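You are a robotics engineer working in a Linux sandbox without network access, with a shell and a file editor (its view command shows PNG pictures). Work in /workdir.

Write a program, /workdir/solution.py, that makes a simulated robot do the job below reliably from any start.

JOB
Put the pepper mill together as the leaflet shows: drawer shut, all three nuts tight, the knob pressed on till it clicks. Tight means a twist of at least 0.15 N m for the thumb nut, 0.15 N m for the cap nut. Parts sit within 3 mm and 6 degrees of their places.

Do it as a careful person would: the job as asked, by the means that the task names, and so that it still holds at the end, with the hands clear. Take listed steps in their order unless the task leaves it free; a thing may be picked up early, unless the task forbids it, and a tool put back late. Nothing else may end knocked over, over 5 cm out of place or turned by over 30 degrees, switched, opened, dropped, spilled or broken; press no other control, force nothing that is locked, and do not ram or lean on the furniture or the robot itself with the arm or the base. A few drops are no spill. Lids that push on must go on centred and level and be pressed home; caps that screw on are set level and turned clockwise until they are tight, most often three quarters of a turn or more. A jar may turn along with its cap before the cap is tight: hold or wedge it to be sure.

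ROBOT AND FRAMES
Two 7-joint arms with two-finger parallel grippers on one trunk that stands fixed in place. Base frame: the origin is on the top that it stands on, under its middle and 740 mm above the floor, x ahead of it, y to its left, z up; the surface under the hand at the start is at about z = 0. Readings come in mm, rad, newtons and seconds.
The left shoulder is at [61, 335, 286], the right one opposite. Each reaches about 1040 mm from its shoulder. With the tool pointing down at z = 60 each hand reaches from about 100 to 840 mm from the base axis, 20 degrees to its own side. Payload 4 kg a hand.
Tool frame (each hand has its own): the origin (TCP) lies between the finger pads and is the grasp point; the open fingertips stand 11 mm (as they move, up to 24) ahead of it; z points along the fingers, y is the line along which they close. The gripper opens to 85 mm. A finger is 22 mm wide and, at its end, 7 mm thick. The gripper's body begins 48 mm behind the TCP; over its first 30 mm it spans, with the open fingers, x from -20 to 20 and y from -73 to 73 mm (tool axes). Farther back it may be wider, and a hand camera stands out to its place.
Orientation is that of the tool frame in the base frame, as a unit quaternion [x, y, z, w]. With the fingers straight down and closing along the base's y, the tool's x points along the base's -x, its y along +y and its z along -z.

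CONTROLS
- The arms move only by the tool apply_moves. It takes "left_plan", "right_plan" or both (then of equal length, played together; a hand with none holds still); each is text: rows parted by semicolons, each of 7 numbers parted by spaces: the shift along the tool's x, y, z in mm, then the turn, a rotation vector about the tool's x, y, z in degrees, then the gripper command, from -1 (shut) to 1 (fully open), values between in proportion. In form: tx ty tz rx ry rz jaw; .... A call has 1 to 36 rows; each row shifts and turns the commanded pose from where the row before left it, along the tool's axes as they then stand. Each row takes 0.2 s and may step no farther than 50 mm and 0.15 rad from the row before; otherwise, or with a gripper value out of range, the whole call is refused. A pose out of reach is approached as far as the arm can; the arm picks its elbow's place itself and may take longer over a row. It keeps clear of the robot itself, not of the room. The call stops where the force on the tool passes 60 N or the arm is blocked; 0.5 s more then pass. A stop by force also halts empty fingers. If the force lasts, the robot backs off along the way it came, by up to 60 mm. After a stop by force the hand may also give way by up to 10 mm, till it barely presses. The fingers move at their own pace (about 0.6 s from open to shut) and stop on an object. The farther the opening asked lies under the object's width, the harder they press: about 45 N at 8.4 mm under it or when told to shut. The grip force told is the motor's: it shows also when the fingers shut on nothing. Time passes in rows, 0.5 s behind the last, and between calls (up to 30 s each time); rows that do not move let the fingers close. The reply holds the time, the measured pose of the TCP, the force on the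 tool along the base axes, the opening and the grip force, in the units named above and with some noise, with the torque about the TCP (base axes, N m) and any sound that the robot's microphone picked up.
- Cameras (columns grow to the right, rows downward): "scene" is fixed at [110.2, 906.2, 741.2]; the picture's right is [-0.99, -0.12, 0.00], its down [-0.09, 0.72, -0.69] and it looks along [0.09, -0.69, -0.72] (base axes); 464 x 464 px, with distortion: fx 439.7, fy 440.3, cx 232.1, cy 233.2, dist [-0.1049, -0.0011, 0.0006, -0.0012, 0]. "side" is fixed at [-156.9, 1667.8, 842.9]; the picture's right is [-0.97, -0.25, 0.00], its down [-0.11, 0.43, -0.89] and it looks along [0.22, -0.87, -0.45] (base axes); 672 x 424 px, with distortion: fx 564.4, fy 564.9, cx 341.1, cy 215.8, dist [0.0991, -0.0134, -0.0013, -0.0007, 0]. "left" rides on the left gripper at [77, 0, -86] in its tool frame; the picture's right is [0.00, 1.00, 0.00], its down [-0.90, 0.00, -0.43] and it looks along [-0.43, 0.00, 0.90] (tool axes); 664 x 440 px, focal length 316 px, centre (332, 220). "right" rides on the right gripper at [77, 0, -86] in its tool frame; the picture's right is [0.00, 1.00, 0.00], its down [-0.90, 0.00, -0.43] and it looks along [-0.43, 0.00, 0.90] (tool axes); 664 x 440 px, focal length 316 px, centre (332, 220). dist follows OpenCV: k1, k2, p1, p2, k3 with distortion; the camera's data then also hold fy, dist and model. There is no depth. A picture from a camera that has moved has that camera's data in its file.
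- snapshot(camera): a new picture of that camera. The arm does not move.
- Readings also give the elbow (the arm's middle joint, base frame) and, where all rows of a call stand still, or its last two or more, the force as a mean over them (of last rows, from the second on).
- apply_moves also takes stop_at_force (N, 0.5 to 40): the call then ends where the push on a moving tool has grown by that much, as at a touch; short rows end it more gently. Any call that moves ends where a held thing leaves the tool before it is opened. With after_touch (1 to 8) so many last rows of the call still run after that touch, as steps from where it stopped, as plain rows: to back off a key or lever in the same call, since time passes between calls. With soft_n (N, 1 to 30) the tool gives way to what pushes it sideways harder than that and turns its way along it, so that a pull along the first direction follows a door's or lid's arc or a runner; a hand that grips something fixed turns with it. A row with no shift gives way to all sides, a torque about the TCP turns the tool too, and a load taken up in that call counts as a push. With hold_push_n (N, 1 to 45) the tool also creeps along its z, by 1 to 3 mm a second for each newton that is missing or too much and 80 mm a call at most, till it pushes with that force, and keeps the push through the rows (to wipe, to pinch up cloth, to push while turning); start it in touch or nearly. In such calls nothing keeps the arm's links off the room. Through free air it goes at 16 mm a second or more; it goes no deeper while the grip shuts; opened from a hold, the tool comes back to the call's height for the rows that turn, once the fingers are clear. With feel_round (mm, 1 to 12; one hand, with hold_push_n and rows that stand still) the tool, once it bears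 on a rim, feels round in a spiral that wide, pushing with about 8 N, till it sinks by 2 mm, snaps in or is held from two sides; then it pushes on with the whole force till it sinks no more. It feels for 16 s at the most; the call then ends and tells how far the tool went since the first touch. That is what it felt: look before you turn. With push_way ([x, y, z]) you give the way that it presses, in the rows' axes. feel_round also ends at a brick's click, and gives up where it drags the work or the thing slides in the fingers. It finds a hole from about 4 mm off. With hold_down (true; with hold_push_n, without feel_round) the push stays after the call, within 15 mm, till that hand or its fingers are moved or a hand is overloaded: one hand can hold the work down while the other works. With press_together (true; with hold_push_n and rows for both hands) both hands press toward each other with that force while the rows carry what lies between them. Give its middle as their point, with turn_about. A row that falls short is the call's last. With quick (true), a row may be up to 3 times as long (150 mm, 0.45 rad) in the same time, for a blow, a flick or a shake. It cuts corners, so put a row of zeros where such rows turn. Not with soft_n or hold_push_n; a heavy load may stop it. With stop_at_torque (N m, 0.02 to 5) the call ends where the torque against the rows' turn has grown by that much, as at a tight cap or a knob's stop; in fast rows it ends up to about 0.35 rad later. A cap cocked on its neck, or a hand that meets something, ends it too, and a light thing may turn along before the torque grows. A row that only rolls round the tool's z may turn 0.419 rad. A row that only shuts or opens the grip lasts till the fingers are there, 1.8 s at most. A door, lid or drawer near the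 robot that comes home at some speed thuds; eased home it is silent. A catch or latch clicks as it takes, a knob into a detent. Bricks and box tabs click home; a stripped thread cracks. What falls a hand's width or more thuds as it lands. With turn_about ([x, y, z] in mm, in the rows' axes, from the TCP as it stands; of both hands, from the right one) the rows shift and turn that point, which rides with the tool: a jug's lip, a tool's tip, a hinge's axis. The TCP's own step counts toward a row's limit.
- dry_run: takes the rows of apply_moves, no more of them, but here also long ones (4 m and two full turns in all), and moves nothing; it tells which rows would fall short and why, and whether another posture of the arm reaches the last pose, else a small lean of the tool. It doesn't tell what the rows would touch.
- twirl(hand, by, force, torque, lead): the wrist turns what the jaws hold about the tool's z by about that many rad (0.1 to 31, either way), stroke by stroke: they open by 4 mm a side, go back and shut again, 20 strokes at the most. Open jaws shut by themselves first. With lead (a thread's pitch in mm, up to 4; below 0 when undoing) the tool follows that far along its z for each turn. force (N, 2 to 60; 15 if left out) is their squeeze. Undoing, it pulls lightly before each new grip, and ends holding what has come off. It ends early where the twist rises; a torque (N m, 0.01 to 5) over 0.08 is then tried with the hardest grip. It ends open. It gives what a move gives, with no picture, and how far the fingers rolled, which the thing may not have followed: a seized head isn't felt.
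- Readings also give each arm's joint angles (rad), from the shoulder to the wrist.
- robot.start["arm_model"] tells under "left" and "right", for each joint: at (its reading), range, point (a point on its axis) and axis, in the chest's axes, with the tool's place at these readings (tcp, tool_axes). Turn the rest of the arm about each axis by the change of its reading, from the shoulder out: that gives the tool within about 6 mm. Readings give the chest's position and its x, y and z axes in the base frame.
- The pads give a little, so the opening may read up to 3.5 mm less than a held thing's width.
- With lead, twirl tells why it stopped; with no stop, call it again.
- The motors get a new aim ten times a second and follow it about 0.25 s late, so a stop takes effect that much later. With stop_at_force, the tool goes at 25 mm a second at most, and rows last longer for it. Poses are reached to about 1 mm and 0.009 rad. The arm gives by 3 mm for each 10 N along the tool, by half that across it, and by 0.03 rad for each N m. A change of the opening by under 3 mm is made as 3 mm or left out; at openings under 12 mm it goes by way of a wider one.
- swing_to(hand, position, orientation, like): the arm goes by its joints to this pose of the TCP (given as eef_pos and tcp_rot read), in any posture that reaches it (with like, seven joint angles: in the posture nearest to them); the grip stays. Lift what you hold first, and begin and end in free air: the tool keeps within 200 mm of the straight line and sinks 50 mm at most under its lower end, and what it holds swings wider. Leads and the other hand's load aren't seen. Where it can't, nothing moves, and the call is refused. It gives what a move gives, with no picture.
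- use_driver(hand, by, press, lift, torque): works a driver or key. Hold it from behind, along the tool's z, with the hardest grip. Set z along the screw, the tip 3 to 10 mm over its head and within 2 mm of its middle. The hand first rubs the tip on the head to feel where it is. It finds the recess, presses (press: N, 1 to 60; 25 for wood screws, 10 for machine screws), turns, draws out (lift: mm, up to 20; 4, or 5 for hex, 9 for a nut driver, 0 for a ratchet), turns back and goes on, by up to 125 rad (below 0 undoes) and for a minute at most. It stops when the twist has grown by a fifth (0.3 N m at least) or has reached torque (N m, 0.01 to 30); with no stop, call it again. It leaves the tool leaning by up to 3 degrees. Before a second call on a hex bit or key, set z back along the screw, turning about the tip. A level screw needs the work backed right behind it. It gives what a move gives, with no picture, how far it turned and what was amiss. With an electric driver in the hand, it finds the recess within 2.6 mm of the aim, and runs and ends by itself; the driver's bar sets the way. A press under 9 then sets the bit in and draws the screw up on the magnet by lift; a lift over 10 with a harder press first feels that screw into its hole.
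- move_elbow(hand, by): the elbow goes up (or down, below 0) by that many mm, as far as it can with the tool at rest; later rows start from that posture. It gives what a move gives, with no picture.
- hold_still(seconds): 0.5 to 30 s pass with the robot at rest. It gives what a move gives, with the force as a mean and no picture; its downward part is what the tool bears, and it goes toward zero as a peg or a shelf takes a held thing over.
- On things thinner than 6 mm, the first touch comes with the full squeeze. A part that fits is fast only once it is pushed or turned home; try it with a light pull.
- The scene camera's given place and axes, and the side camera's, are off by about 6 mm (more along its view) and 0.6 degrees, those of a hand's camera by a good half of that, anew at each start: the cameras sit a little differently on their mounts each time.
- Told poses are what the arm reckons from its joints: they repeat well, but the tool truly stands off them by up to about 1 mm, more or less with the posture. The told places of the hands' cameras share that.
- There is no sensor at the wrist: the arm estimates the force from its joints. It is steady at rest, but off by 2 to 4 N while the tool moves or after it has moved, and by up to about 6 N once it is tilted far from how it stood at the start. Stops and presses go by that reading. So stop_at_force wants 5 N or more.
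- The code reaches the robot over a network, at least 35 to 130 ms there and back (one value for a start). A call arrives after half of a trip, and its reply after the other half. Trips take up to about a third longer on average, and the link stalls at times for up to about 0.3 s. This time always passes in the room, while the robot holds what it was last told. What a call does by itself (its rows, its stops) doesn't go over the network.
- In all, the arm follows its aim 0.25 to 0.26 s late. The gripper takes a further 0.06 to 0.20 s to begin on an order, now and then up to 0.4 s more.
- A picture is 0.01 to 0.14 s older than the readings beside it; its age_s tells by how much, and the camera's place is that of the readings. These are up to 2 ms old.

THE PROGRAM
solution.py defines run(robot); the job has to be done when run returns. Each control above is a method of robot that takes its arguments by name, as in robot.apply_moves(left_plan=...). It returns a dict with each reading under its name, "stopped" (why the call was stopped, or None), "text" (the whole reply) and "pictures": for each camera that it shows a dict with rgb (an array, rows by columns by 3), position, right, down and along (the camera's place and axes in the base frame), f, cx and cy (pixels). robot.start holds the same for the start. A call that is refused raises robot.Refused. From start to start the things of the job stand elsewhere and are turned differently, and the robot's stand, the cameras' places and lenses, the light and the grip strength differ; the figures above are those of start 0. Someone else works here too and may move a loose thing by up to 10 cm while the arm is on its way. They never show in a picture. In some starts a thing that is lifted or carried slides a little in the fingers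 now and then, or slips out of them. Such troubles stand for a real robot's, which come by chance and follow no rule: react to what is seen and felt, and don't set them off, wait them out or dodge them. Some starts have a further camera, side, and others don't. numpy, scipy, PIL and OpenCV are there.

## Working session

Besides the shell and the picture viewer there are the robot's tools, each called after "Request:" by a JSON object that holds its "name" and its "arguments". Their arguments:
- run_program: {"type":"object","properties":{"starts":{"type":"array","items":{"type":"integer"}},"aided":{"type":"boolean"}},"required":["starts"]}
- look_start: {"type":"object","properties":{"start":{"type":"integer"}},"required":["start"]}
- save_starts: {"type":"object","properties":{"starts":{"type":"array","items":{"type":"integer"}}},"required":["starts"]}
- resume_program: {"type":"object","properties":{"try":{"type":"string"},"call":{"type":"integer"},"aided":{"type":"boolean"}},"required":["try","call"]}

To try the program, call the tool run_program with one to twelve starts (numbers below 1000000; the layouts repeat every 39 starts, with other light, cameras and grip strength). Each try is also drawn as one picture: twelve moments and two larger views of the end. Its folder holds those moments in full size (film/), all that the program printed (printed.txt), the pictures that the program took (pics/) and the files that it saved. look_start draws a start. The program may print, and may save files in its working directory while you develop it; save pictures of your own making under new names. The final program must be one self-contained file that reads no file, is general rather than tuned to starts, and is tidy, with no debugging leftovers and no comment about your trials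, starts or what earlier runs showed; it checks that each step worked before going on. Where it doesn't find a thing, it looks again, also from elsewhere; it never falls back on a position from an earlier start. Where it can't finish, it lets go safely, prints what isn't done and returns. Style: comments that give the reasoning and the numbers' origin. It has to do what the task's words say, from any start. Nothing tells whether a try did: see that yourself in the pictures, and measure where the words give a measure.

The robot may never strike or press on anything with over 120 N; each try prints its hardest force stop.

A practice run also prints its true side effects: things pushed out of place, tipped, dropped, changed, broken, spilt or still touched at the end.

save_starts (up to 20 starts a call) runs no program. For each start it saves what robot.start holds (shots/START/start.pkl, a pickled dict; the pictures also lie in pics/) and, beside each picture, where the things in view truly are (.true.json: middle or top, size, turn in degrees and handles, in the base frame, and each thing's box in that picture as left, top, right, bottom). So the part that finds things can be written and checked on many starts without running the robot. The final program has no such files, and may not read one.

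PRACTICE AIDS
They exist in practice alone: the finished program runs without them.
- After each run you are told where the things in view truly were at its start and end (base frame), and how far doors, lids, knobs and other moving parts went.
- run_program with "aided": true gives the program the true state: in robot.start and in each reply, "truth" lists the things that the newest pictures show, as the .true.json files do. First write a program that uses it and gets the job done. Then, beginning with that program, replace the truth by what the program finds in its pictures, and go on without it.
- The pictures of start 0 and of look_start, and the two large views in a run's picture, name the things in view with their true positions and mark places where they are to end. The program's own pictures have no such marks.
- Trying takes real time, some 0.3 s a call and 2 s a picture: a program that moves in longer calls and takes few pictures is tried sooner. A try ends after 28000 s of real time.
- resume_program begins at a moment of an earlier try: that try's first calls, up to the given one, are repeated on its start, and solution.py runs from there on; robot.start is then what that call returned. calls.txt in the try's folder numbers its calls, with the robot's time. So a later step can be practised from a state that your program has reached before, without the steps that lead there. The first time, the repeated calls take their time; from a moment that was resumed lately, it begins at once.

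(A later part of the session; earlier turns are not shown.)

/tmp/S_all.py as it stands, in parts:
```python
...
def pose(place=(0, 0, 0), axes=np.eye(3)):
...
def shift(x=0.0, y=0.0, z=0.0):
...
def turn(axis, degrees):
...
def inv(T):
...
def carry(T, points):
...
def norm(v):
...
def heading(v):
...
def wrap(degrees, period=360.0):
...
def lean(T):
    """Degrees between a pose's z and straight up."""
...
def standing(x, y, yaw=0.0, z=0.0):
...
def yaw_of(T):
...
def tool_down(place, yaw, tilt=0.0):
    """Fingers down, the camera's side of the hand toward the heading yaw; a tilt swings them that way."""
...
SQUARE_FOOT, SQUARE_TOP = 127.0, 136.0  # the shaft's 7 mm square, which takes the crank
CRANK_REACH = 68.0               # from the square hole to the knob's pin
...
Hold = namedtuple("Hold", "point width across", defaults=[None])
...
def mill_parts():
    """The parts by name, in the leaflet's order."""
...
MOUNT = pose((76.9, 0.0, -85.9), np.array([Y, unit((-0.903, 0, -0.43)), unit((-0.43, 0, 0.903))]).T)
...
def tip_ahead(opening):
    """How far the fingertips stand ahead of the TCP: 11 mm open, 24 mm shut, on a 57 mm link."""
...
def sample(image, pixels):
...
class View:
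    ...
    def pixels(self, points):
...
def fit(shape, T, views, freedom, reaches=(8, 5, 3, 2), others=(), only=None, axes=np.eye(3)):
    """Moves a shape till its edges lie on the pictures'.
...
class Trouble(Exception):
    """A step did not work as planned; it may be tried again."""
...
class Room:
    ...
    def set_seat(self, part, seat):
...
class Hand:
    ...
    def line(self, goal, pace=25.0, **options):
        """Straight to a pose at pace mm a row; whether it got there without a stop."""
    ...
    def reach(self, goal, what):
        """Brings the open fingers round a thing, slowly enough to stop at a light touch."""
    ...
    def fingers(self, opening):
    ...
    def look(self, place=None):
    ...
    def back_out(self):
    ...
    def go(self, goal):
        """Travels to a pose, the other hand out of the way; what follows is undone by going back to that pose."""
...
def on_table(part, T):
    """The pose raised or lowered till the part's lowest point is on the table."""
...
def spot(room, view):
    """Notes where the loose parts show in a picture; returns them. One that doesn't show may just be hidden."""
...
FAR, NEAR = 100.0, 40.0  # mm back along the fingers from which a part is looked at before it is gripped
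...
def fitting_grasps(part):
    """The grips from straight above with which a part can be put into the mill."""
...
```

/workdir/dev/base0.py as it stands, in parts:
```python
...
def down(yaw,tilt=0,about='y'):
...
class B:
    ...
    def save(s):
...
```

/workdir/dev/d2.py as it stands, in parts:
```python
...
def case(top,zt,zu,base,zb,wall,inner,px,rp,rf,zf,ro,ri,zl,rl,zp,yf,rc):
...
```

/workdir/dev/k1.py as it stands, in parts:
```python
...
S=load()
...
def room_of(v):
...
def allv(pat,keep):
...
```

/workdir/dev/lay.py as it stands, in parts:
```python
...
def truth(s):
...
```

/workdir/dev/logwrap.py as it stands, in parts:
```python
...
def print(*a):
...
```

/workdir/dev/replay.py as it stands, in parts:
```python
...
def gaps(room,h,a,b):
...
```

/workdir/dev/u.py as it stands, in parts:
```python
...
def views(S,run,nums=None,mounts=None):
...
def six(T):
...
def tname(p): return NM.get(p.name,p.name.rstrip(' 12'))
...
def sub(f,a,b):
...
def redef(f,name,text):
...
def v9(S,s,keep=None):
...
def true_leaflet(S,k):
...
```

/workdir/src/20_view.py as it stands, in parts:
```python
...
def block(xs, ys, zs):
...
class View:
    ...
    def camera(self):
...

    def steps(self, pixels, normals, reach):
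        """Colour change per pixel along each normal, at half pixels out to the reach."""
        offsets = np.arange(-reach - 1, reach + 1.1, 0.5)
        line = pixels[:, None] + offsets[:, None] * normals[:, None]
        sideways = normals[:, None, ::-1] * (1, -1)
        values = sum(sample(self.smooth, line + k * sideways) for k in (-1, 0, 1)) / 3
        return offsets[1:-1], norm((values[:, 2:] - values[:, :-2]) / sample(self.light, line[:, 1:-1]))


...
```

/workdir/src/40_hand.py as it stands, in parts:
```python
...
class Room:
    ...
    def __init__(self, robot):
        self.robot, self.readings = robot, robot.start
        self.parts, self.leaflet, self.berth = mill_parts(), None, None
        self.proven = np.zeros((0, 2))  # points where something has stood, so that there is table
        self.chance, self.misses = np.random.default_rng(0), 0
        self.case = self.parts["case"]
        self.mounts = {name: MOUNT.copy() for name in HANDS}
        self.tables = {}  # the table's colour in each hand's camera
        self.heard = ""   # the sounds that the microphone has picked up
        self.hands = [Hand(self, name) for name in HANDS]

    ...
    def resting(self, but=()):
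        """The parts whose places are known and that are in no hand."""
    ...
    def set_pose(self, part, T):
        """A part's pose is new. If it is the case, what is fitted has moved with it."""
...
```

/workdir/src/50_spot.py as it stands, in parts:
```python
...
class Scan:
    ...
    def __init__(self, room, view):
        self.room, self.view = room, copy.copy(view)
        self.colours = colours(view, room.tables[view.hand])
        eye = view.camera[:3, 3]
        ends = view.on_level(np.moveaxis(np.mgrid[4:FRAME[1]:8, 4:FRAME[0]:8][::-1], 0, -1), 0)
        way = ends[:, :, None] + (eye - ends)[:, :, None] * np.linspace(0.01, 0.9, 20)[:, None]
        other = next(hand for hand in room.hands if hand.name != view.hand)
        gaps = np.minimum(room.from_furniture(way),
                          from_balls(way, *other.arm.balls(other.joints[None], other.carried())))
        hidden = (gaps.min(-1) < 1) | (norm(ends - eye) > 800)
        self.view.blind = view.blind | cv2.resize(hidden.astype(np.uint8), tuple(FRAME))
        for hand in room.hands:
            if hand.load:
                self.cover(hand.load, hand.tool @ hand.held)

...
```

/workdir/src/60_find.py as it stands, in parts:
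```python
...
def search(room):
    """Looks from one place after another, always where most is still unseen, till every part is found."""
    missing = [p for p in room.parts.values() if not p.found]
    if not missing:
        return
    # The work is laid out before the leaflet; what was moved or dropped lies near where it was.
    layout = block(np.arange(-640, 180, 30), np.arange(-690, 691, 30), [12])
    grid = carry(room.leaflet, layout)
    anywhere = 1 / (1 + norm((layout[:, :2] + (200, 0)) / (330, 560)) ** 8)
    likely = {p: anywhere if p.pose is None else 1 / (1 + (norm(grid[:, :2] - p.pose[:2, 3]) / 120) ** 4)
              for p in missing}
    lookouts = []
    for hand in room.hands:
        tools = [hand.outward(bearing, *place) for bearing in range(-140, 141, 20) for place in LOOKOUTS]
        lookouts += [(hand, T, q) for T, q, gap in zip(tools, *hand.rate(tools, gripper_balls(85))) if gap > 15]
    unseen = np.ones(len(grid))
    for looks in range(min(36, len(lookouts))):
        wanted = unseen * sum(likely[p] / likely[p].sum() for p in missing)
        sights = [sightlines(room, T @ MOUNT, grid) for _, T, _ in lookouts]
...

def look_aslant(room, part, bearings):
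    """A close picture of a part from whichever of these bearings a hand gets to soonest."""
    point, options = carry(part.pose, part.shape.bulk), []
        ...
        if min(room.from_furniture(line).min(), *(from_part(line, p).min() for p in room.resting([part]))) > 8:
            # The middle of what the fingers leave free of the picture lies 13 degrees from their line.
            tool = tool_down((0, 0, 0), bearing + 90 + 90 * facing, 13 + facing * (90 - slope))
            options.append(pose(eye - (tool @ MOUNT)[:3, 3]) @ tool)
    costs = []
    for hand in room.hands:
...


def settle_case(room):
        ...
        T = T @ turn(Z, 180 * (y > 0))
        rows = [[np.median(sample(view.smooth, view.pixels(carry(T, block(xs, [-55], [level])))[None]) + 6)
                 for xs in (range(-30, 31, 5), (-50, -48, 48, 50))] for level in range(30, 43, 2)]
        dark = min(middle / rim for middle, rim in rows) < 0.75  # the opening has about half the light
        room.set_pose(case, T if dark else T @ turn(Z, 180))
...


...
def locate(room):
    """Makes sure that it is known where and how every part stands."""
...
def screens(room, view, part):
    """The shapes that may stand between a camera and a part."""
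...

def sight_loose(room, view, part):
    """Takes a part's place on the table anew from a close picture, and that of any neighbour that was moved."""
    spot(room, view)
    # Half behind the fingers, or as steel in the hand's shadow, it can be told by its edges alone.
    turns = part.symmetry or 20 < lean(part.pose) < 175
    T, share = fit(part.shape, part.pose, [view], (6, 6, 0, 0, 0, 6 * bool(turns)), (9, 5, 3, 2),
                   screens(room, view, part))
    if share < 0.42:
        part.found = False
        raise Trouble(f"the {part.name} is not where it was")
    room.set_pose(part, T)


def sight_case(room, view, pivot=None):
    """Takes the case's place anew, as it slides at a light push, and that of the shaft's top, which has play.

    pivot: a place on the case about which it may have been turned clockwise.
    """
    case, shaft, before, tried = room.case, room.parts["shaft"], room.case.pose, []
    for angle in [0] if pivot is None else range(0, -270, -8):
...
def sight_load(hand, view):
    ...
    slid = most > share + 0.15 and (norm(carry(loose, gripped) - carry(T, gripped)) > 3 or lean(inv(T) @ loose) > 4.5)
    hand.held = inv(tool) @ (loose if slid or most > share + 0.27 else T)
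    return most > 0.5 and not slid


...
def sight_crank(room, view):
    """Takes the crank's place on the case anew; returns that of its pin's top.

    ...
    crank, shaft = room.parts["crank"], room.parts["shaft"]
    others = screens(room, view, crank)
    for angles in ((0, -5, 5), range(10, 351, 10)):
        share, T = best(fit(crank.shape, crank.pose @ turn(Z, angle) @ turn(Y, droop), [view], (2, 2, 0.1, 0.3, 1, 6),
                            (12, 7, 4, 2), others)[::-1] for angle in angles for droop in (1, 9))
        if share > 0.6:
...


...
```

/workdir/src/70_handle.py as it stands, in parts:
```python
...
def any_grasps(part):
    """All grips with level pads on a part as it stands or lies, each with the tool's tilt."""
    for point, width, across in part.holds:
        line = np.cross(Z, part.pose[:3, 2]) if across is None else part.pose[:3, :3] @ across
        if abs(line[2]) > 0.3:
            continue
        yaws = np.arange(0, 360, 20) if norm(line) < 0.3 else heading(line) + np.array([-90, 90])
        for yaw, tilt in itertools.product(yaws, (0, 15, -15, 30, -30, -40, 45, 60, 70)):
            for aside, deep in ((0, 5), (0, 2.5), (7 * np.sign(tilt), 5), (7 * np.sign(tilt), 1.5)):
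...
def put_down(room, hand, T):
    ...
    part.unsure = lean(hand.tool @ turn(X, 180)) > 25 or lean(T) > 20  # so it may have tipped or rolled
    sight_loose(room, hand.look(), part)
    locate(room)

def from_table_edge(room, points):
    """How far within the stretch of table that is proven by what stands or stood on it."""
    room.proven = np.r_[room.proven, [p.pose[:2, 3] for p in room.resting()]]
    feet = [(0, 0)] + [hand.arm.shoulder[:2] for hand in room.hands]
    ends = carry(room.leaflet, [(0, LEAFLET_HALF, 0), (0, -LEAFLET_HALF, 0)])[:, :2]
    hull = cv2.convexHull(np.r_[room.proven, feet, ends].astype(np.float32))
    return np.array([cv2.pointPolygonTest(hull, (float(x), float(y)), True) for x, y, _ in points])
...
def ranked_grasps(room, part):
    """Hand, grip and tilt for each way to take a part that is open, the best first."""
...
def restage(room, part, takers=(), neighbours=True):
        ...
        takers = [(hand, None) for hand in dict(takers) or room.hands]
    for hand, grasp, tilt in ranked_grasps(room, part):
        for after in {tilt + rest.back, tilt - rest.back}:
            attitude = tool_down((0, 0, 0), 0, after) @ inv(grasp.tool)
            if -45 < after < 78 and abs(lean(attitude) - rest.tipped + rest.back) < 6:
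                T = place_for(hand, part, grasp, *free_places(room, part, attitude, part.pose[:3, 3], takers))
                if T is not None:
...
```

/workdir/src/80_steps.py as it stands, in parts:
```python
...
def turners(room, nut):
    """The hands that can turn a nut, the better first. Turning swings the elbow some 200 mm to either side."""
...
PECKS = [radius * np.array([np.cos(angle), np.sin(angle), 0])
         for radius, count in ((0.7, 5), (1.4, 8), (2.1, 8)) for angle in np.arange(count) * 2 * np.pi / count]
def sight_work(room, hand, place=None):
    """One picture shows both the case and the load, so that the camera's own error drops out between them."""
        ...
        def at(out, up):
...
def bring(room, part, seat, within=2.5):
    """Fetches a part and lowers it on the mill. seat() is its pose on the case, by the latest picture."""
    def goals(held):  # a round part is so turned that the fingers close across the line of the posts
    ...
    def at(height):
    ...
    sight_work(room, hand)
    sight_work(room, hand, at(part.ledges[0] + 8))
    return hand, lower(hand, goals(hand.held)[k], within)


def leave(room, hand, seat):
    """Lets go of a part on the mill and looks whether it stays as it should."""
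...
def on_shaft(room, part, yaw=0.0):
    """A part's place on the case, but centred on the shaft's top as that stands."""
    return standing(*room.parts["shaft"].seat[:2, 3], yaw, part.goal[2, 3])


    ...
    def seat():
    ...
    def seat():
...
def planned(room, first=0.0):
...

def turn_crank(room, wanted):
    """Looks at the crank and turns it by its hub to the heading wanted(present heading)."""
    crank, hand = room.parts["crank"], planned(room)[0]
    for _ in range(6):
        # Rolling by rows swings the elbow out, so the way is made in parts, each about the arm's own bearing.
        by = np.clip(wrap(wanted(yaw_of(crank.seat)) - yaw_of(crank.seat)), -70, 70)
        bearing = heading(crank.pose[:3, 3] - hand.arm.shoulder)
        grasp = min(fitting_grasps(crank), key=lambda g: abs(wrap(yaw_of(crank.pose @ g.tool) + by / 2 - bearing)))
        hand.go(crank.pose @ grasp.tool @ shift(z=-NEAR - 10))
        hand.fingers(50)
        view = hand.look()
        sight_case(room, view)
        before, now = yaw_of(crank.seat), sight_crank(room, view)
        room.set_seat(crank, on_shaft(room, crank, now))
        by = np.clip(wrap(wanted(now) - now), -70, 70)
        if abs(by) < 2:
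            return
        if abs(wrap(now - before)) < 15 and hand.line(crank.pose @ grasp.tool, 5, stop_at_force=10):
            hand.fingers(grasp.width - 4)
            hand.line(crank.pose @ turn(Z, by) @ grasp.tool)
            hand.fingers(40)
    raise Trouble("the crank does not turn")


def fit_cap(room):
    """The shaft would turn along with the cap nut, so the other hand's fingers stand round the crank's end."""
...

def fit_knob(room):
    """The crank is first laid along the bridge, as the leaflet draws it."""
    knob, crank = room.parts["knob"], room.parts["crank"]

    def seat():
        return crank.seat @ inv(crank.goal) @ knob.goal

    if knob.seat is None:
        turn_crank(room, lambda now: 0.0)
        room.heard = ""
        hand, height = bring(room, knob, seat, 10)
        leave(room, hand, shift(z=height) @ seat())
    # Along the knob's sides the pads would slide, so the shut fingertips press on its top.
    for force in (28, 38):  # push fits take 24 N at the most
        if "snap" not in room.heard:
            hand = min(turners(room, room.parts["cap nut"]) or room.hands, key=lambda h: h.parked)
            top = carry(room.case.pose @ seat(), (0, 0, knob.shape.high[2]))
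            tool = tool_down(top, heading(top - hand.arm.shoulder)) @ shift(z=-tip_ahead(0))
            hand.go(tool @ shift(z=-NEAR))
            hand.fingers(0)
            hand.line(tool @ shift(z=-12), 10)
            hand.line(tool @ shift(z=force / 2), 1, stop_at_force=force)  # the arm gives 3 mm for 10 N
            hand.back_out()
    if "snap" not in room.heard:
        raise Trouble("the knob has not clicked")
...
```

```bash
cd /workdir && for d in runs/01[01]_start*; do awk -v s=${d##*start} '/===== stack bridge/{p=1} /===== thumb/{p=0} p&&/# case/{n=split($0,a,"["); last=a[n]; if(!f)f=last} p&&/stop_at_force.: 6/{match($0,/[0-9.]+\] yaw/); z=z" "substr($0,RSTART,RLENGTH-5)} p&&/fitted/{ft=$0} END{if(f)print s, f, "->", last, substr(z,1,40), substr(ft,19,30)}' $d/log.txt; done
```

```text
10 0.16, 0.16] -> 0.14, 0.23]  134.5 125.9  0.98 [0.3, 0.31, 0.18, -0.04,
11 -0.23, 0.26] -> -0.23, 0.26]  134.2 126.0  0.86 [0.78, -0.15, 0.46, 0.37
13 0.14, -0.28] -> 0.14, -0.28]  134.6 126.3  0.89 [-0.24, 0.09, 0.88, 0.37
15 -0.33, 0.19] -> -0.33, 0.19]  134.8 126.3  0.91 [0.24, 0.23, 0.55, -0.47
16 0.15, -0.45] -> 0.19, -0.62]  134.2 126.3  0.98 [-0.88, 0.09, 0.43, -0.2
2 0.3, -0.11] -> 0.38, -0.04]  133.8 125.6  0.91 [-0.53, -0.31, 0.81, 0.6
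3 -0.05, -0.39] -> 0.13, -0.47]  134.1 125.7  0.96 [0.41, 0.03, 0.22, -0.03
5 0.29, -0.09] -> 0.34, -0.07]  27.3 134.6 125.7  0.9 [0.42, 0.49, 0.57, -0.3, 
7 0.57, 0.55] -> 0.37, 0.04]  134.5 134.2 129.5 130.4 129.8 129.4 129  0.93 [-0.51, -1.02, 0.43, 0.1
9 0.26, 0.39] -> 0.13, 0.26]  133.7 133.6 133.4 125.5  0.85 [0.72, -0.32, 0.61, 0.16
17 -0.33, -0.05] -> -0.33, -0.05]  28.2 134.4 126.2  0.94 [0.15, 0.07, 0.23, 0.07,
20 -0.59, 0.36] -> -0.64, 0.4]  135.1 126.5  0.94 [-0.17, 0.23, -0.02, -0.
21 0.15, -0.3] -> 0.34, -0.51]  134.4 125.7  0.95 [0.22, 0.26, 0.21, 0.16,
22 -0.03, 0.44] -> -0.06, 0.62]  134.5 125.8  0.94 [-0.24, -0.06, 0.65, 0.4
24 -0.13, -0.2] -> -0.24, 0.03]  134.5 134.1 134.1 126.2  0.85 [0.82, 0.26, 0.45, -0.16
26 -0.03, -0.31] -> -0.26, -0.35]  134.5 126.0  0.9 [-0.34, -0.26, 0.54, -0.4
28 -0.55, 0.58] -> -0.39, 0.42]  135.1 130.7 130.7 130.4 130.5 130.6 130  0.91 [0.35, -0.03, 0.65, -0.6
30 -0.16, 0.05] -> -0.16, 0.05]  134.8 126.1  0.93 [0.52, -0.49, 0.2, 0.21,
32 0.48, 0.12] -> 0.48, 0.12]  134.0 125.8  0.96 [0.03, 0.0, 0.01, 0.5, 0
33 0.84, -0.1] -> 0.76, -0.06]  137.3 136.8 136.7 128.9  0.95 [0.12, -0.36, 0.21, 0.73
34 -0.11, 0.04] -> -0.11, 0.1]  134.7 126.0  0.93 [0.09, 0.57, 0.11, -0.45
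35 -0.36, 0.34] -> -0.28, 0.31]  134.3 125.8  0.93 [-0.04, 0.33, 0.52, 0.01
```

```bash
cd /workdir && cat > dev/e1.py <<'EOF'
from u import *
sub('src/60_find.py','''    others = screens(room, view, crank)
    for angles in ((0, -5, 5), range(10, 351, 10)):''','''    others, droops = screens(room, view, crank), (1,) if room.parts["cap nut"].done else (1, 9)
    for angles in ((0, -5, 5), range(10, 351, 10)):''')
sub('src/60_find.py','for angle in angles for droop in (1, 9))','for angle in angles for droop in droops)')
redef('src/80_steps.py','turn_crank','''
def turn_crank(room, wanted):
    """Turns the crank by its hub to the heading wanted(present heading); returns the place of its pin on the case."""
    crank, hand = room.parts["crank"], planned(room)[0]
    for _ in range(7):
        # Seen from straight above, the pin's place doesn't depend on how far the crank's end hangs down.
        bearing = heading(crank.pose[:3, 3] - hand.arm.shoulder)
        hand.go(looking_from(carry(crank.pose, (CRANK_REACH, 0, 190)), bearing, 0))
        hand.fingers(60)
        view = hand.look()
        sight_case(room, view)
        pin, now = sight_crank(room, view), yaw_of(crank.seat)
        # Rolling by rows swings the elbow out, so the way is made in parts, each about the arm's own bearing.
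        by = np.clip(wrap(wanted(now) - now), -70, 70)
        if abs(by) < 2:
            return pin
        grasp = min(fitting_grasps(crank), key=lambda g: abs(wrap(yaw_of(crank.pose @ g.tool) + by / 2 - bearing)))
        hand.go(crank.pose @ grasp.tool @ shift(z=-NEAR - 10))
        hand.reach(crank.pose @ grasp.tool, "the crank")
        hand.fingers(grasp.width - 4)
        hand.line(crank.pose @ turn(Z, by) @ grasp.tool)
        hand.fingers(40)
        room.set_seat(crank, crank.seat @ turn(Z, by))
    raise Trouble("the crank does not turn")
''')
sub('src/60_find.py','''            # The middle of what the fingers leave free of the picture lies 13 degrees from their line.
            tool = tool_down((0, 0, 0), bearing + 90 + 90 * facing, 13 + facing * (90 - slope))
            options.append(pose(eye - (tool @ MOUNT)[:3, 3]) @ tool)
''','''            options.append(looking_from(eye, bearing + 90 + 90 * facing, facing * (90 - slope)))
''')
sub('src/60_find.py','''def look_aslant(''','''def looking_from(eye, yaw, tilt):
    """The tool's pose for a camera at that place, which looks down or so many degrees toward the heading yaw."""
    tool = tool_down((0, 0, 0), yaw, tilt + 13)  # the middle of the free picture lies 13 degrees off the fingers' line
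    return pose(eye - (tool @ MOUNT)[:3, 3]) @ tool


def look_aslant(''')
redef('src/80_steps.py','fit_knob','''
def fit_knob(room):
    """The crank is first laid along the bridge, as the leaflet draws it."""
    knob = room.parts["knob"]
    if knob.seat is None:
        seat, room.heard = shift(*turn_crank(room, lambda now: 0.0)[:2], SQUARE_TOP), ""
        hand, height = bring(room, knob, lambda: seat, 10)
        leave(room, hand, shift(z=height) @ seat)
    # Along the knob's sides the pads would slide, so the shut fingertips press on its top.
    for force in (28, 38):  # push fits take 24 N at the most
        if "snap" not in room.heard:
            hand = min(turners(room, room.parts["cap nut"]) or room.hands, key=lambda h: h.parked)
            top = np.r_[knob.pose[:2, 3], SQUARE_TOP + knob.shape.high[2]]
            tool = tool_down(top, heading(top - hand.arm.shoulder)) @ shift(z=-tip_ahead(0))
            hand.go(tool @ shift(z=-NEAR))
            hand.fingers(0)
            hand.line(tool @ shift(z=-12), 10)
            hand.line(tool @ shift(z=force / 2), 1, stop_at_force=force)  # the arm gives 3 mm for 10 N
            hand.back_out()
    if "snap" not in room.heard:
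        raise Trouble("the knob has not clicked")
    room.set_seat(knob, shift(*knob.seat[:2, 3], SQUARE_TOP))
    knob.done = True
''')
redef('src/80_steps.py','lower','''
def lower(hand, goal, within, tries):
    """Lowers the load toward a pose by touch, trying beside where it catches; how high over it that ends."""
    part, centre, aside, lowest, pecks = hand.load, np.zeros(3), np.zeros(3), np.inf, None
    for count in range(tries):
        # The crank's square has 7 degrees of play, so its tries are also turned a little.
        twist = 4 * ((count + 1) % 3 - 1) if part.name == "crank" else 0
        tool = pose(aside) @ goal @ turn(Z, twist) @ inv(hand.held)
        hand.line(shift(z=hand.aim[2, 3] - tool[2, 3] + (4 if count else -3)) @ tool)
        hand.line(shift(z=-3) @ tool, 1.2, stop_at_force=6)
        if within < hand.tool[2, 3] - tool[2, 3] < part.ledges[-1] - goal[2, 3] - 5:  # past all edges it only rubs
            hand.line(shift(z=-4) @ tool, 1.2, stop_at_force=12)
        height = hand.tool[2, 3] - tool[2, 3]
        if height < within:
            break
        if height < lowest - 2.5:  # past one edge and on the next
            lowest, centre, pecks = height, aside, itertools.cycle(PECKS)
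        aside = centre + next(pecks)
    return height
''')
sub('src/80_steps.py','''    sight_work(room, hand, at(part.ledges[0] + 8))
    return hand, lower(hand, goals(hand.held)[k], within)
''','''    for tries in (8, 24):
        sight_work(room, hand, at(part.ledges[0] + 8))
        height = lower(hand, goals(hand.held)[k], within, tries)
        if height < within:
            return hand, height
        hand.line(shift(z=at(part.ledges[0] + 4)[2, 3] - hand.aim[2, 3]) @ hand.aim, 4)
    raise Trouble(f"the {part.name} catches {height:.0f} mm over its place")
''')
sub('src/80_steps.py','''    """A part's place on the case, but centred on the shaft's top as that stands."""
    return standing(*room.parts["shaft"].seat[:2, 3], yaw, part.goal[2, 3])
''','''    """A part's place on the case, centred on the shaft's top as that stands; the bridge must meet the posts too."""
    return standing(*room.parts["shaft"].seat[:2, 3] / (2 if part.name == "bridge" else 1), yaw, part.goal[2, 3])
''')
sub('src/60_find.py','''    hand.held = inv(tool) @ (loose if slid or most > share + 0.27 else T)
    return most > 0.5 and not slid
''','''    # To the slanting camera a slide along the fingers looks like one across; a small part is taken to within 0.9 mm.
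    shifted = abs((inv(tool) @ T - hand.held)[0, 3]) > (1.2 if part.ledges else 4)
    hand.held = inv(tool) @ (loose if slid or most > share + 0.27 else T)
    return most > 0.5 and not (slid or shifted)
''')
EOF
cd dev && python3 e1.py && cd .. && grep -h "# load" runs/01[01]_start*/log.txt | grep True | sed 's/.*# load //; s/True [0-9.]* [0-9.]* \[//; s/,.*//' | awk '{v=$NF<0?-$NF:$NF; if(v>0.7)print}' | sort | tr '\n' ';'; grep -h "# load" runs/01[01]_start*/log.txt | grep -c True
cat > dev/k3.py <<'EOF'
from k1 import *
def ratio(T,v,r0=1.3,r1=5.5):
    a=np.radians(np.arange(0,360,30));c=np.c_[np.cos(a),np.sin(a),0*a]
    m=[np.median(S.sample(v.smooth,v.pixels(S.carry(T,c*r))[None]))+6 for r in (r0,r1)]
    return m[0]/m[1],m[1]
import collections
R=collections.defaultdict(list)
for v in allv('01[01]',lambda P:P['target'] in('cap nut','knob') and P['stack'][-1] in('take','put_down','look_aslant')):
    room=room_of(v);p=room.parts[v.P['target']];t=[t for t in v.P['truth'] if t['name']==tname(p)]
    if not t: continue
    t=t[0];out=[]
    for tip in (0,180):
        ly=S.on_table(p,S.turn(S.Y,tip)@S.pose(-p.shape.bulk))
        T,s=S.fit(p.shape,S.standing(*t['centre'][:2])@ly,[v],(6,6,.1,0,0,0),(7,4,2));out.append(s)
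    r,l=ratio(T,v)
    R[p.name,t['tilt']>10].append((round(r,2),int(l),round(out[0],2),round(out[1],2),t['tilt'],v.s[9:],v.P['stack'][-1][:4]))
for k,x in R.items():
    x.sort();print(k,len(x));print(*[tuple(map(str,y)) for y in (x[:8] if not k[1] else x)],sep='\n')
EOF
cd dev; python3 k3.py | tr -d "',"
```

```text
bridge 0.85;cap nut -0.81;cap nut 1.32;cap nut 1.56;case -0.75;case 0.72;case 4.05;drawer -1.18;drawer 0.75;drawer 0.76;drawer 0.83;drawer 0.85;drawer 1.68;drawer 2.23;hopper 0.74;hopper 0.78;hopper 1.04;knob -1.06;ring burr -0.98;ring burr 0.71;shaft 0.76;shaft 0.91;shaft 1.14;thumb nut 1 -0.77;thumb nut 1 -0.8;thumb nut 2 -0.72;thumb nut 2 -1.05;thumb nut 2 -1.14;551
(cap nut False) 58
(0.8 25 0.94 0.47 0 10 take)
(0.86 35 0.21 0.28 0 17 put_)
(0.87 25 0.92 0.62 0 15 take)
(0.89 69 1.0 0.66 0 24 take)
(0.91 30 0.9 0.63 0 11 take)
(0.92 31 0.9 0.63 0 17 take)
(0.92 67 1.0 0.76 0 24 take)
(0.92 94 1.0 0.56 0 35 take)
(knob False) 84
(0.45 102 0.17 0.14 0 35 put_)
(0.46 136 0.19 0.11 6 35 put_)
(0.5 84 0.16 0.12 1 35 put_)
(0.55 61 0.11 0.14 0 33 put_)
(0.6 58 0.07 0.12 0 33 put_)
(0.61 78 0.12 0.14 2 26 put_)
(0.65 66 0.11 0.18 0 22 put_)
(0.66 59 0.17 0.21 0 35 put_)
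(knob True) 8
(0.68 90 0.48 0.48 90 28 look)
(0.7 85 0.65 0.52 90 34 look)
(0.95 161 0.4 0.47 90 28 take)
(0.96 55 0.19 0.26 13 35 put_)
(1.01 157 0.6 0.6 90 28 take)
(1.03 37 0.19 0.16 11 11 put_)
(1.06 90 0.63 0.51 90 28 look)
(1.11 49 0.66 0.52 90 34 look)
(cap nut True) 35
(0.14 45 0.79 0.87 162 32 put_)
(0.15 53 0.78 0.76 162 32 take)
(0.15 58 0.88 0.76 162 32 take)
(0.16 39 0.81 0.77 162 32 take)
(0.16 42 0.89 0.72 180 32 put_)
(0.16 44 0.75 0.76 162 32 put_)
(0.17 37 0.9 0.78 180 32 put_)
(0.17 39 1.0 0.76 180 32 take)
(0.17 44 0.95 0.81 162 32 take)
(0.18 38 0.9 0.82 180 32 take)
(0.19 34 0.84 0.8 180 32 put_)
(0.19 36 0.96 0.86 180 32 take)
(0.2 33 0.82 0.73 180 32 put_)
(0.2 34 0.97 0.79 180 32 take)
(0.2 35 1.0 0.82 180 32 take)
(0.2 36 0.99 0.79 180 32 take)
(0.2 55 0.86 0.78 180 32 put_)
(0.21 33 0.91 0.65 162 32 take)
(0.22 31 0.85 0.76 180 32 take)
(0.24 25 0.86 0.77 180 32 take)
(0.24 27 0.85 0.82 180 32 take)
(0.24 29 0.86 0.87 180 32 take)
(0.24 60 0.73 0.74 162 32 look)
(0.25 29 0.84 0.77 180 32 put_)
(0.27 27 0.78 0.72 162 32 take)
(0.27 40 0.88 0.9 162 32 look)
(0.33 71 0.57 0.73 162 32 take)
(0.89 34 0.15 0.21 168 32 put_)
(0.89 37 0.16 0.19 168 32 put_)
(0.9 34 0.13 0.16 150 32 put_)
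(0.97 84 0.07 0.08 164 32 put_)
(0.99 81 0.1 0.08 179 32 put_)
(1.0 88 0.06 0.05 180 32 put_)
(1.08 90 0.09 0.05 179 32 put_)
(1.17 80 0.06 0.07 180 32 put_)
```

```bash
cd /workdir && cat > dev/e2.py <<'EOF'
from u import *
redef('src/60_find.py','sight_loose','''
def sight_loose(room, view, part):
    """Takes a part's place on the table anew, and that of any neighbour that was moved; how well its edges fit."""
    spot(room, view)
    # Half behind the fingers, or as steel in the hand's shadow, it can be told by its edges alone.
    turns, others = part.symmetry or 20 < lean(part.pose) < 175, screens(room, view, part)
    T, share = fit(part.shape, part.pose, [view], (6, 6, 0, 0, 0, 6 * bool(turns)), (9, 5, 3, 2), others)
    if share < 0.42:
        part.found = False
        raise Trouble(f"the {part.name} is not where it was")
    room.set_pose(part, T)
    # On their heads these two have much the same outline, but then their hole shows, with a third of the light.
    if part.name in ("cap nut", "knob") and lean(T) < 20:
        T, _ = fit(part.shape, on_table(part, T @ turn(Y, 180)), [view], (6, 6, 0, 0, 0, 0), (7, 4, 2), others)
        circle = np.array([carry(turn(Z, angle), X) for angle in range(0, 360, 30)])
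        if view.light_at(carry(T, 1.3 * circle)) < 0.55 * view.light_at(carry(T, 5.5 * circle)):
            room.set_pose(part, T)
    return share
''')
sub('src/60_find.py','''        rows = [[np.median(sample(view.smooth, view.pixels(carry(T, block(xs, [-55], [level])))[None]) + 6)
                 for xs in (range(-30, 31, 5), (-50, -48, 48, 50))] for level in range(30, 43, 2)]
''','''        rows = [[view.light_at(carry(T, block(xs, [-55], [level]))) for xs in (range(-30, 31, 5), (-50, -48, 48, 50))]
                for level in range(30, 43, 2)]
''')
sub('src/20_view.py','''    def steps(self''','''    def light_at(self, points):
        return np.median(sample(self.smooth, self.pixels(points)[None])) + 6

    def steps(self''')
sub('src/70_handle.py','''    sight_loose(room, hand.look(), part)
    locate(room)''','''    part.unsure |= sight_loose(room, hand.look(), part) < 0.75
    locate(room)''')
sub('src/70_handle.py','''    for hand, grasp, tilt in ranked_grasps(room, part):
        for after in {tilt + rest.back, tilt - rest.back}:
            attitude = tool_down((0, 0, 0), 0, after) @ inv(grasp.tool)
            if -45 < after < 78 and abs(lean(attitude) - rest.tipped + rest.back) < 6:
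''','''    # Where it lies too cramped for a grip that turns it up, it is first moved as it lies.
    backs = sorted({rest.back, 0}, reverse=True)
    for back, (hand, grasp, tilt) in itertools.product(backs, ranked_grasps(room, part)):
        for after in {tilt + back, tilt - back}:
            attitude = tool_down((0, 0, 0), 0, after) @ inv(grasp.tool)
            if -45 < after < 78 and abs(lean(attitude) - rest.tipped + back) < 6:
''')
sub('src/70_handle.py','''    for point, width, across in part.holds:
        line =''','''    height = part.shape.high[2]  # a short turned part that lies can also be held end to end
    for point, width, across in part.holds + [Hold((0, 0, height / 2), height, Z)] * (part.shape.radius < 25):
        line =''')
sub('src/60_find.py','''    likely = {p: anywhere if p.pose is None else 1 / (1 + (norm(grid[:, :2] - p.pose[:2, 3]) / 120) ** 4)
              for p in missing}''','''    likely = {p: anywhere / 50 + (0 if p.pose is None else 1 / (1 + (norm(grid[:, :2] - p.pose[:2, 3]) / 120) ** 4))
              for p in missing}''')
sub('src/70_handle.py','''    room.proven = np.r_[room.proven, [p.pose[:2, 3] for p in room.resting()]]
''','''    room.proven += [p.pose[:2, 3] for p in room.resting() if p.seen_from < 650]
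''')
sub('src/70_handle.py','np.r_[room.proven, feet, ends]','np.r_[room.proven + feet, ends]')
sub('src/40_hand.py','self.proven = np.zeros((0, 2))  #','self.proven = []  #')
EOF
cd dev && python3 e2.py; grep -h -B3 -A3 "BAD spot" ../runs/011_start{21,32}/log.txt | cut -c1-150 | head -20
cat > k4.py <<'EOF'
from k1 import *
print({p.name:round(p.shape.radius) for p in S.mill_parts().values()})
for r in (21,32):
    v=views(S,f'011_start{r}',range(14,30))[0];room=room_of(v);p=room.parts['ring burr'];v0=views(S,f'011_start{r}',[13])[0]
    print(p.pose[:3,3],S.norm(p.pose[:3,3]-v0.camera[:3,3]),S.carry(S.inv(room.leaflet),p.pose[:3,3]))
v=list(v9(S,'011_start34',lambda P:P['stack'][-1]=='look_aslant' and P['target']=='knob'))[-1]
room=room_of(v);p=room.parts['knob'];print(six(S.inv(room.case.pose)@p.pose),S.lean(p.pose))
G=S.ranked_grasps(room,p);print(len(G),[(h.name,g.width,t) for h,g,t in G[:30]])
EOF
python3 k4.py
```

```text
11 32s swing l [312.8, 118.1, 299.3] yaw-40.2 tilt0.2 F[0.3, 0.6, 0.1] Tz-0.06 w85.1 q3=-0.06 q7=-0.00 
12 32s apply l [313.1, 118.0, 299.8] yaw-40.1 tilt0.3 F[0.3, 0.8, 0.2] Tz-0.10 w85.1 q3=-0.06 q7=-0.00 
13 snap left
   # BAD spot ring burr [-504.4, 906.6, -0.0] 0 0
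   # spot ring burr thumb nut 2
14 37s swing l [229.3, 159.9, 420.1] yaw-44.7 tilt0.1 F[0.6, 1.4, 0.3] Tz-0.17 w85.1 q3=-0.02 q7=0.01 
15 39s swing r [389.4, -330.8, 299.5] yaw-0.2 tilt0.3 F[-1.2, -1.4, 1.0] Tz0.13 w85.1 q3=0.14 q7=0.02 
--
11 31s swing l [312.5, 117.3, 300.0] yaw-40.2 tilt0.1 F[0.1, -0.6, -1.3] Tz0.04 w85.1 q3=-0.09 q7=-0.01 
12 32s apply l [312.5, 117.4, 300.1] yaw-40.1 tilt0.1 F[0.1, -0.5, -1.2] Tz0.05 w85.1 q3=-0.09 q7=-0.01 
13 snap left
   # BAD spot ring burr [-414.4, 709.4, 0.0] 0 0
   # spot ring burr
14 36s swing l [229.1, 160.5, 420.1] yaw-44.4 tilt0.1 F[1.2, -1.0, -2.0] Tz-0.06 w85.1 q3=-0.02 q7=0.00 
15 38s swing r [389.8, -329.7, 299.8] yaw0.1 tilt0.1 F[-1.7, 1.9, 2.8] Tz0.02 w85.1 q3=0.10 q7=0.02 
{'case': 98, 'drawer': 75, 'ring burr': 23, 'shaft': 67, 'hopper': 38, 'bridge': 58, 'thumb nut 1': 12, 'thumb nut 2': 12, 'spacer': 12, 'crank': 46, 'cap nut': 12, 'knob': 18}
[-124.38  372.61   -0.  ] 698.143501201918 [-591.12  524.9     0.  ]
[-234.45  324.36    0.  ] 762.6899216716133 [-773.33  461.89    0.  ]
[ 94.88  14.54  12.9   90.     0.   -49.18] 89.99999997578044Traceback (most recent call last):
  File "/workdir/dev/k4.py", line 8, in <module>
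    G=S.ranked_grasps(room,p);print(len(G),[(h.name,g.width,t) for h,g,t in G[:30]])
  File "/tmp/S_all.py", line 1618, in ranked_grasps
    grasps, tilts = zip(*any_grasps(part))
                    ~~~^^^^^^^^^^^^^^^^^^^
  File "/tmp/S_all.py", line 1478, in any_grasps
    for point, width, across in part.holds + [Hold((0, 0, height / 2), height, Z)] * (part.shape.radius < 25):
                                             ~~~~~~~~~~~~~~~~~~~~~~~~~~~~~~~~~~~~~~^~~~~~~~~~~~~~~~~~~~~~~~~~
TypeError: can't multiply sequence by non-int of type 'numpy.bool'
```

```bash
cd /workdir/dev && sed -i 's/\* (part.shape.radius < 25):/* int(part.shape.radius < 25):/' ../src/70_handle.py && cat >> k4.py <<'EOF'
ims=[]
for r in (21,32):
    v=views(S,f'011_start{r}',range(14,30))[0];room=room_of(v);p=room.parts['ring burr'];v0=views(S,f'011_start{r}',[13])[0]
    im=v0.rgb.copy();cv2.circle(im,tuple(v0.pixels(p.pose[:3,3]).astype(int).tolist()),25,(255,0,0),1);ims.append(im)
from PIL import Image
Image.fromarray(np.hstack(ims)).save('/workdir/pics/k.png')
pts=np.array([S.carry(S.inv(true_leaflet(S,k)),t['centre']) for k in range(39) for t in truth(k) if t['name']!='leaflet'])
print(pts.min(0),pts.max(0),np.sort(S.norm((pts[:,:2]+(200,0))/(330,560)))[-5:])
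EOF
python3 k4.py | tail -3
```

```text
[ 94.88  14.54  12.9   90.     0.   -49.18] 89.99999997578044
0 []
[-461.04 -474.81    5.  ] [ 76.5  482.63  61.  ] [0.96 0.98 0.99 1.01 1.04]
```

View /workdir/pics/k.png

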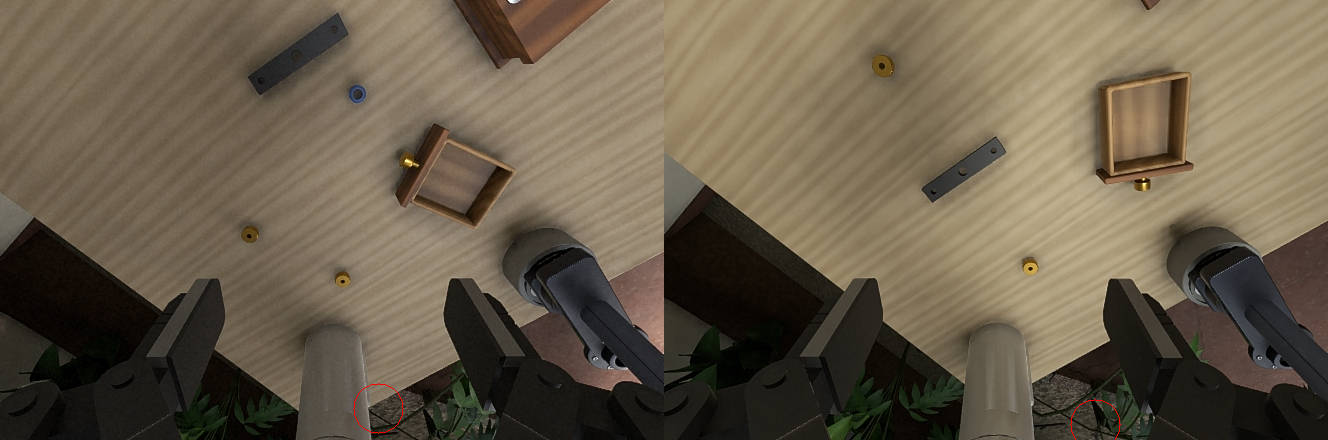

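```bash
cd /workdir/dev && cat > e3.py <<'EOF'
from u import *
sub('src/70_handle.py','''    height = part.shape.high[2]  # a short turned part that lies can also be held end to end
    for point, width, across in part.holds + [Hold((0, 0, height / 2), height, Z)] * int(part.shape.radius < 25):
''','''    for point, width, across in part.holds:
''')
sub('src/70_handle.py','''        yaws = np.arange(0, 360, 20) if norm(line) < 0.3 else heading(line) + np.array([-90, 90])
''','''        # The smallest parts are about as long as wide, so even lying they can be gripped from any side.
        yaws = heading(line) + np.arange(-90, 270, 20 if norm(line) < 0.3 or part.shape.radius < 20 else 180)
''')
sub('src/50_spot.py','''        hidden = (gaps.min(-1) < 1) | (norm(ends - eye) > 800)
''','''        hidden = (gaps.min(-1) < 1) | (norm(ends - eye) > 700) | (ends[..., 0] < -40)  # the work is before the robot
''')
EOF
python3 e3.py; cat > k4.py <<'EOF'
from k1 import *
v=list(v9(S,'011_start34',lambda P:P['stack'][-1]=='look_aslant' and P['target']=='knob'))[-1]
room=room_of(v);p=room.parts['knob'];print(six(S.inv(room.case.pose)@p.pose),S.lean(p.pose))
G=S.ranked_grasps(room,p);print(len(G),[(h.name,round(S.yaw_of(S.inv(room.case.pose)@p.pose@g.tool)),t) for h,g,t in G[:12]])
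pts=np.array([t['centre'] for k in range(39) for t in truth(k) if t['name']!='leaflet']);print(pts.min(0),pts.max(0))
EOF
python3 k4.py; cat fake.py | head -70
```

```text
[ 94.88  14.54  12.9   90.     0.   -49.18] 89.99999997578044
2 [('left', 21, -30), ('left', 21, -30)]
[-104. -554.    5.] [703. 623.  61.]
# kinematic stand-in for the robot with a toy world, to catch plain errors before a real try
import sys,os,pickle,time,traceback,numpy as np
sys.path.insert(0,'/workdir/dev')
from u import *
S=load();
NM={'case':'mill case','drawer':'mill drawer','shaft':'burr shaft','bridge':'bridge bar','spacer':'spacer sleeve','knob':'wooden knob'}
class Fake:
    class Refused(Exception): pass
    def __init__(s,k,events=()):
        s.start=start(k);s.st=dict(s.start);s.st['stopped']=None;s.tr=truth(k);s.log=[];s.n=0;s.events=list(events);s.rng=np.random.default_rng(k)
        s.arm={h:S.Arm(s.start['arm_model'][h],np.array(s.start['chest position'])) for h in S.HANDS}
        s.room=S.Room(s);s.W={};s.hold={h:None for h in S.HANDS};s.snaps=0;s.worst=(99,)
        for p in s.room.parts.values():
            t=[t for t in s.tr if t['name']==NM.get(p.name,p.name.rstrip(' 12'))][p.name.endswith('2')]
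            s.W[p]=S.standing(*t['centre'][:2],t['yaw'])@S.shift(*-p.shape.middle[:2])
        t=[t for t in s.tr if t['name']=='leaflet'][0];s.leaflet=S.standing(*t['centre'][:2],t['yaw']+90)@S.shift(-96.5)
        s.Tt={h:S.pose(s.st[h+'_eef_pos'],S.Rotation.from_quat(s.st[h+'_tcp_rot']).as_matrix()) for h in S.HANDS}
    def set(s,h,T,dt,q=None):
        s.st=dict(s.st);s.Tt[h]=T;s.st[h+'_eef_pos']=T[:3,3].round(1).tolist();s.st[h+'_tcp_rot']=S.Rotation.from_matrix(T[:3,:3]).as_quat()
        if q is None:
            q=np.array(s.st[h+'_joint angles'],float)
            for i in range(3):
                P,A,N=(c[0] for c in s.arm[h].chain(q[None]));J=np.c_[np.cross(A,N[:3,3]-P),300*A].T
                q=q+np.linalg.pinv(J)@np.r_[T[:3,3]-N[:3,3],300*S.Rotation.from_matrix(T[:3,:3]@N[:3,:3].T).as_rotvec()]
        s.st[h+'_joint angles']=q;s.st['time_s']+=dt;s.st['text']='';s.st['stopped']=None
        c,r=s.arm[h].balls(np.array(q)[None],S.gripper_balls(s.st[h+'_width']));g=(S.from_leaflet(c,s.leaflet)-r).min()
        if g<s.worst[0]: s.worst=(round(g),s.n)
        if s.hold[h]: s.W[s.hold[h][0]]=T@s.hold[h][1]
        return s.st
    def swing_to(s,hand,position,orientation,like):
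        s.n+=1
        s.set(hand,S.pose(position,S.Rotation.from_quat(orientation).as_matrix()),.8+2.9*np.abs(np.array(like)-s.st[hand+'_joint angles']).max(),like)
        for e in s.events[:]:
            if e(s,hand): s.events.remove(e)
        return s.st
    def apply_moves(s,**k):
        s.n+=1;h='left' if 'left_plan' in k else 'right';T=s.Tt[h];rows=[np.array(r.split(),float) for r in k[h+'_plan'].split(';')];s.st['time_s']+=.65
        for r in rows:
            assert S.norm(r[:3])<=50 and S.norm(r[3:6])<=8.6
            T=T@S.nudge(np.r_[r[:3],np.radians(r[3:6])]);s.set(h,T,.2)
            if s.hold[h] and 'stop_at_force' in k and r[2]>.5:
                p=s.hold[h][0];rel=S.inv(s.W[s.room.case])@s.W[p];z=p.goal[2,3]+6*('nut' in p.name) if S.norm(rel[:2,3])<72 and p.name!='case' else S.on_table(p,s.W[p])[2,3]
                if s.W[p][2,3]<=z: T=S.shift(z=z-s.W[p][2,3])@T;s.set(h,T,0);s.st['stopped']='force';break
        w=(r[6]+1)*42.5
        if k.get('stop_at_force',0)>20: s.st['text']='heard: snap'
        if s.hold[h] and w>s.st[h+'_width']+1:
            p=s.hold[h][0];s.hold[h]=None
            if S.carry(s.W[p],p.shape.hull)[:,2].min()<4 and 10<S.lean(s.W[p])<80 and not any(abs(r.tipped-S.lean(s.W[p]))<3 for r in p.rests): s.W[p]=S.standing(*s.W[p][:2,3],S.yaw_of(s.W[p]))
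        if s.hold[h]: return s.st
        if w<s.st[h+'_width']-1 and (w<1 or abs(w-18)<.1):
            c=S.carry(T,(0,0,17));best=min(((S.norm(S.carry(s.W[p],o.point)-c)+(0 if o.across is None else 20-20*abs(T[:3,1]@s.W[p][:3,:3]@o.across)),o.width,p) for p in s.W for o in p.holds),key=lambda x:x[0])
            sh=s.room.parts['shaft']
            if S.norm(S.carry(s.W[sh],(0,0,80))-c)<3 and s.room.parts['crank'].seat is None:
                a=np.radians(S.yaw_of(T)-S.yaw_of(s.W[sh]));best=(0,7*(abs(np.cos(a))+abs(np.sin(a))),sh)
            if best[0]<14: w=best[1];s.hold[h]=(best[2],S.inv(T)@s.W[best[2]]);s.log.append(best[2].name[:4]+h[0].upper()+(str(round(180-S.lean(T))) if S.lean(T)<175 else ''))
        s.st['time_s']+=.4*(abs(w-s.st[h+'_width'])>1);s.st[h+'_width']=w;return s.st
    def twirl(s,hand,by,**k):
        s.n+=1;p=min((p for p in s.W if 'nut' in p.name),key=lambda p:S.norm(s.W[p][:3,3]-s.Tt[hand][:3,3]))
        left=s.W[p][2,3]-p.goal[2,3];d=min(by/6.283,2.2,left);s.W[p]=S.shift(z=-d)@s.W[p];s.set(hand,S.shift(z=-d)@s.Tt[hand],27*d+5)
        s.st['stopped']='the twist at the wrist rose to the torque asked for' if d==left else None;s.st['fingers rolled']=d*6.283;s.st[hand+'_width']=33;return s.st
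    def hold_still(s,seconds): return s.st
    def snapshot(s,camera):
        s.snaps+=1;return dict(pictures={camera:dict(rgb=np.zeros((44,66,3),np.uint8))})
F=[None]
def fit(shape,T,views,freedom,reaches=None,others=(),only=None,axes=None):
    f=F[0];p=min((p for p in f.W if p.shape is shape),key=lambda p:S.norm(f.W[p][:3,3]-T[:3,3]));W=f.W[p]
    if p.symmetry==0: W=W@S.turn(S.Z,S.yaw_of(S.inv(W)@T))
    if p.symmetry==180 and abs(S.yaw_of(S.inv(W)@T))>90: W=W@S.turn(S.Z,180)
    return (W,.9) if S.norm(W[:3,3]-T[:3,3])<12 and abs(S.yaw_of(S.inv(W)@T))<12 else (T,.1)
def spot(room,view):
```

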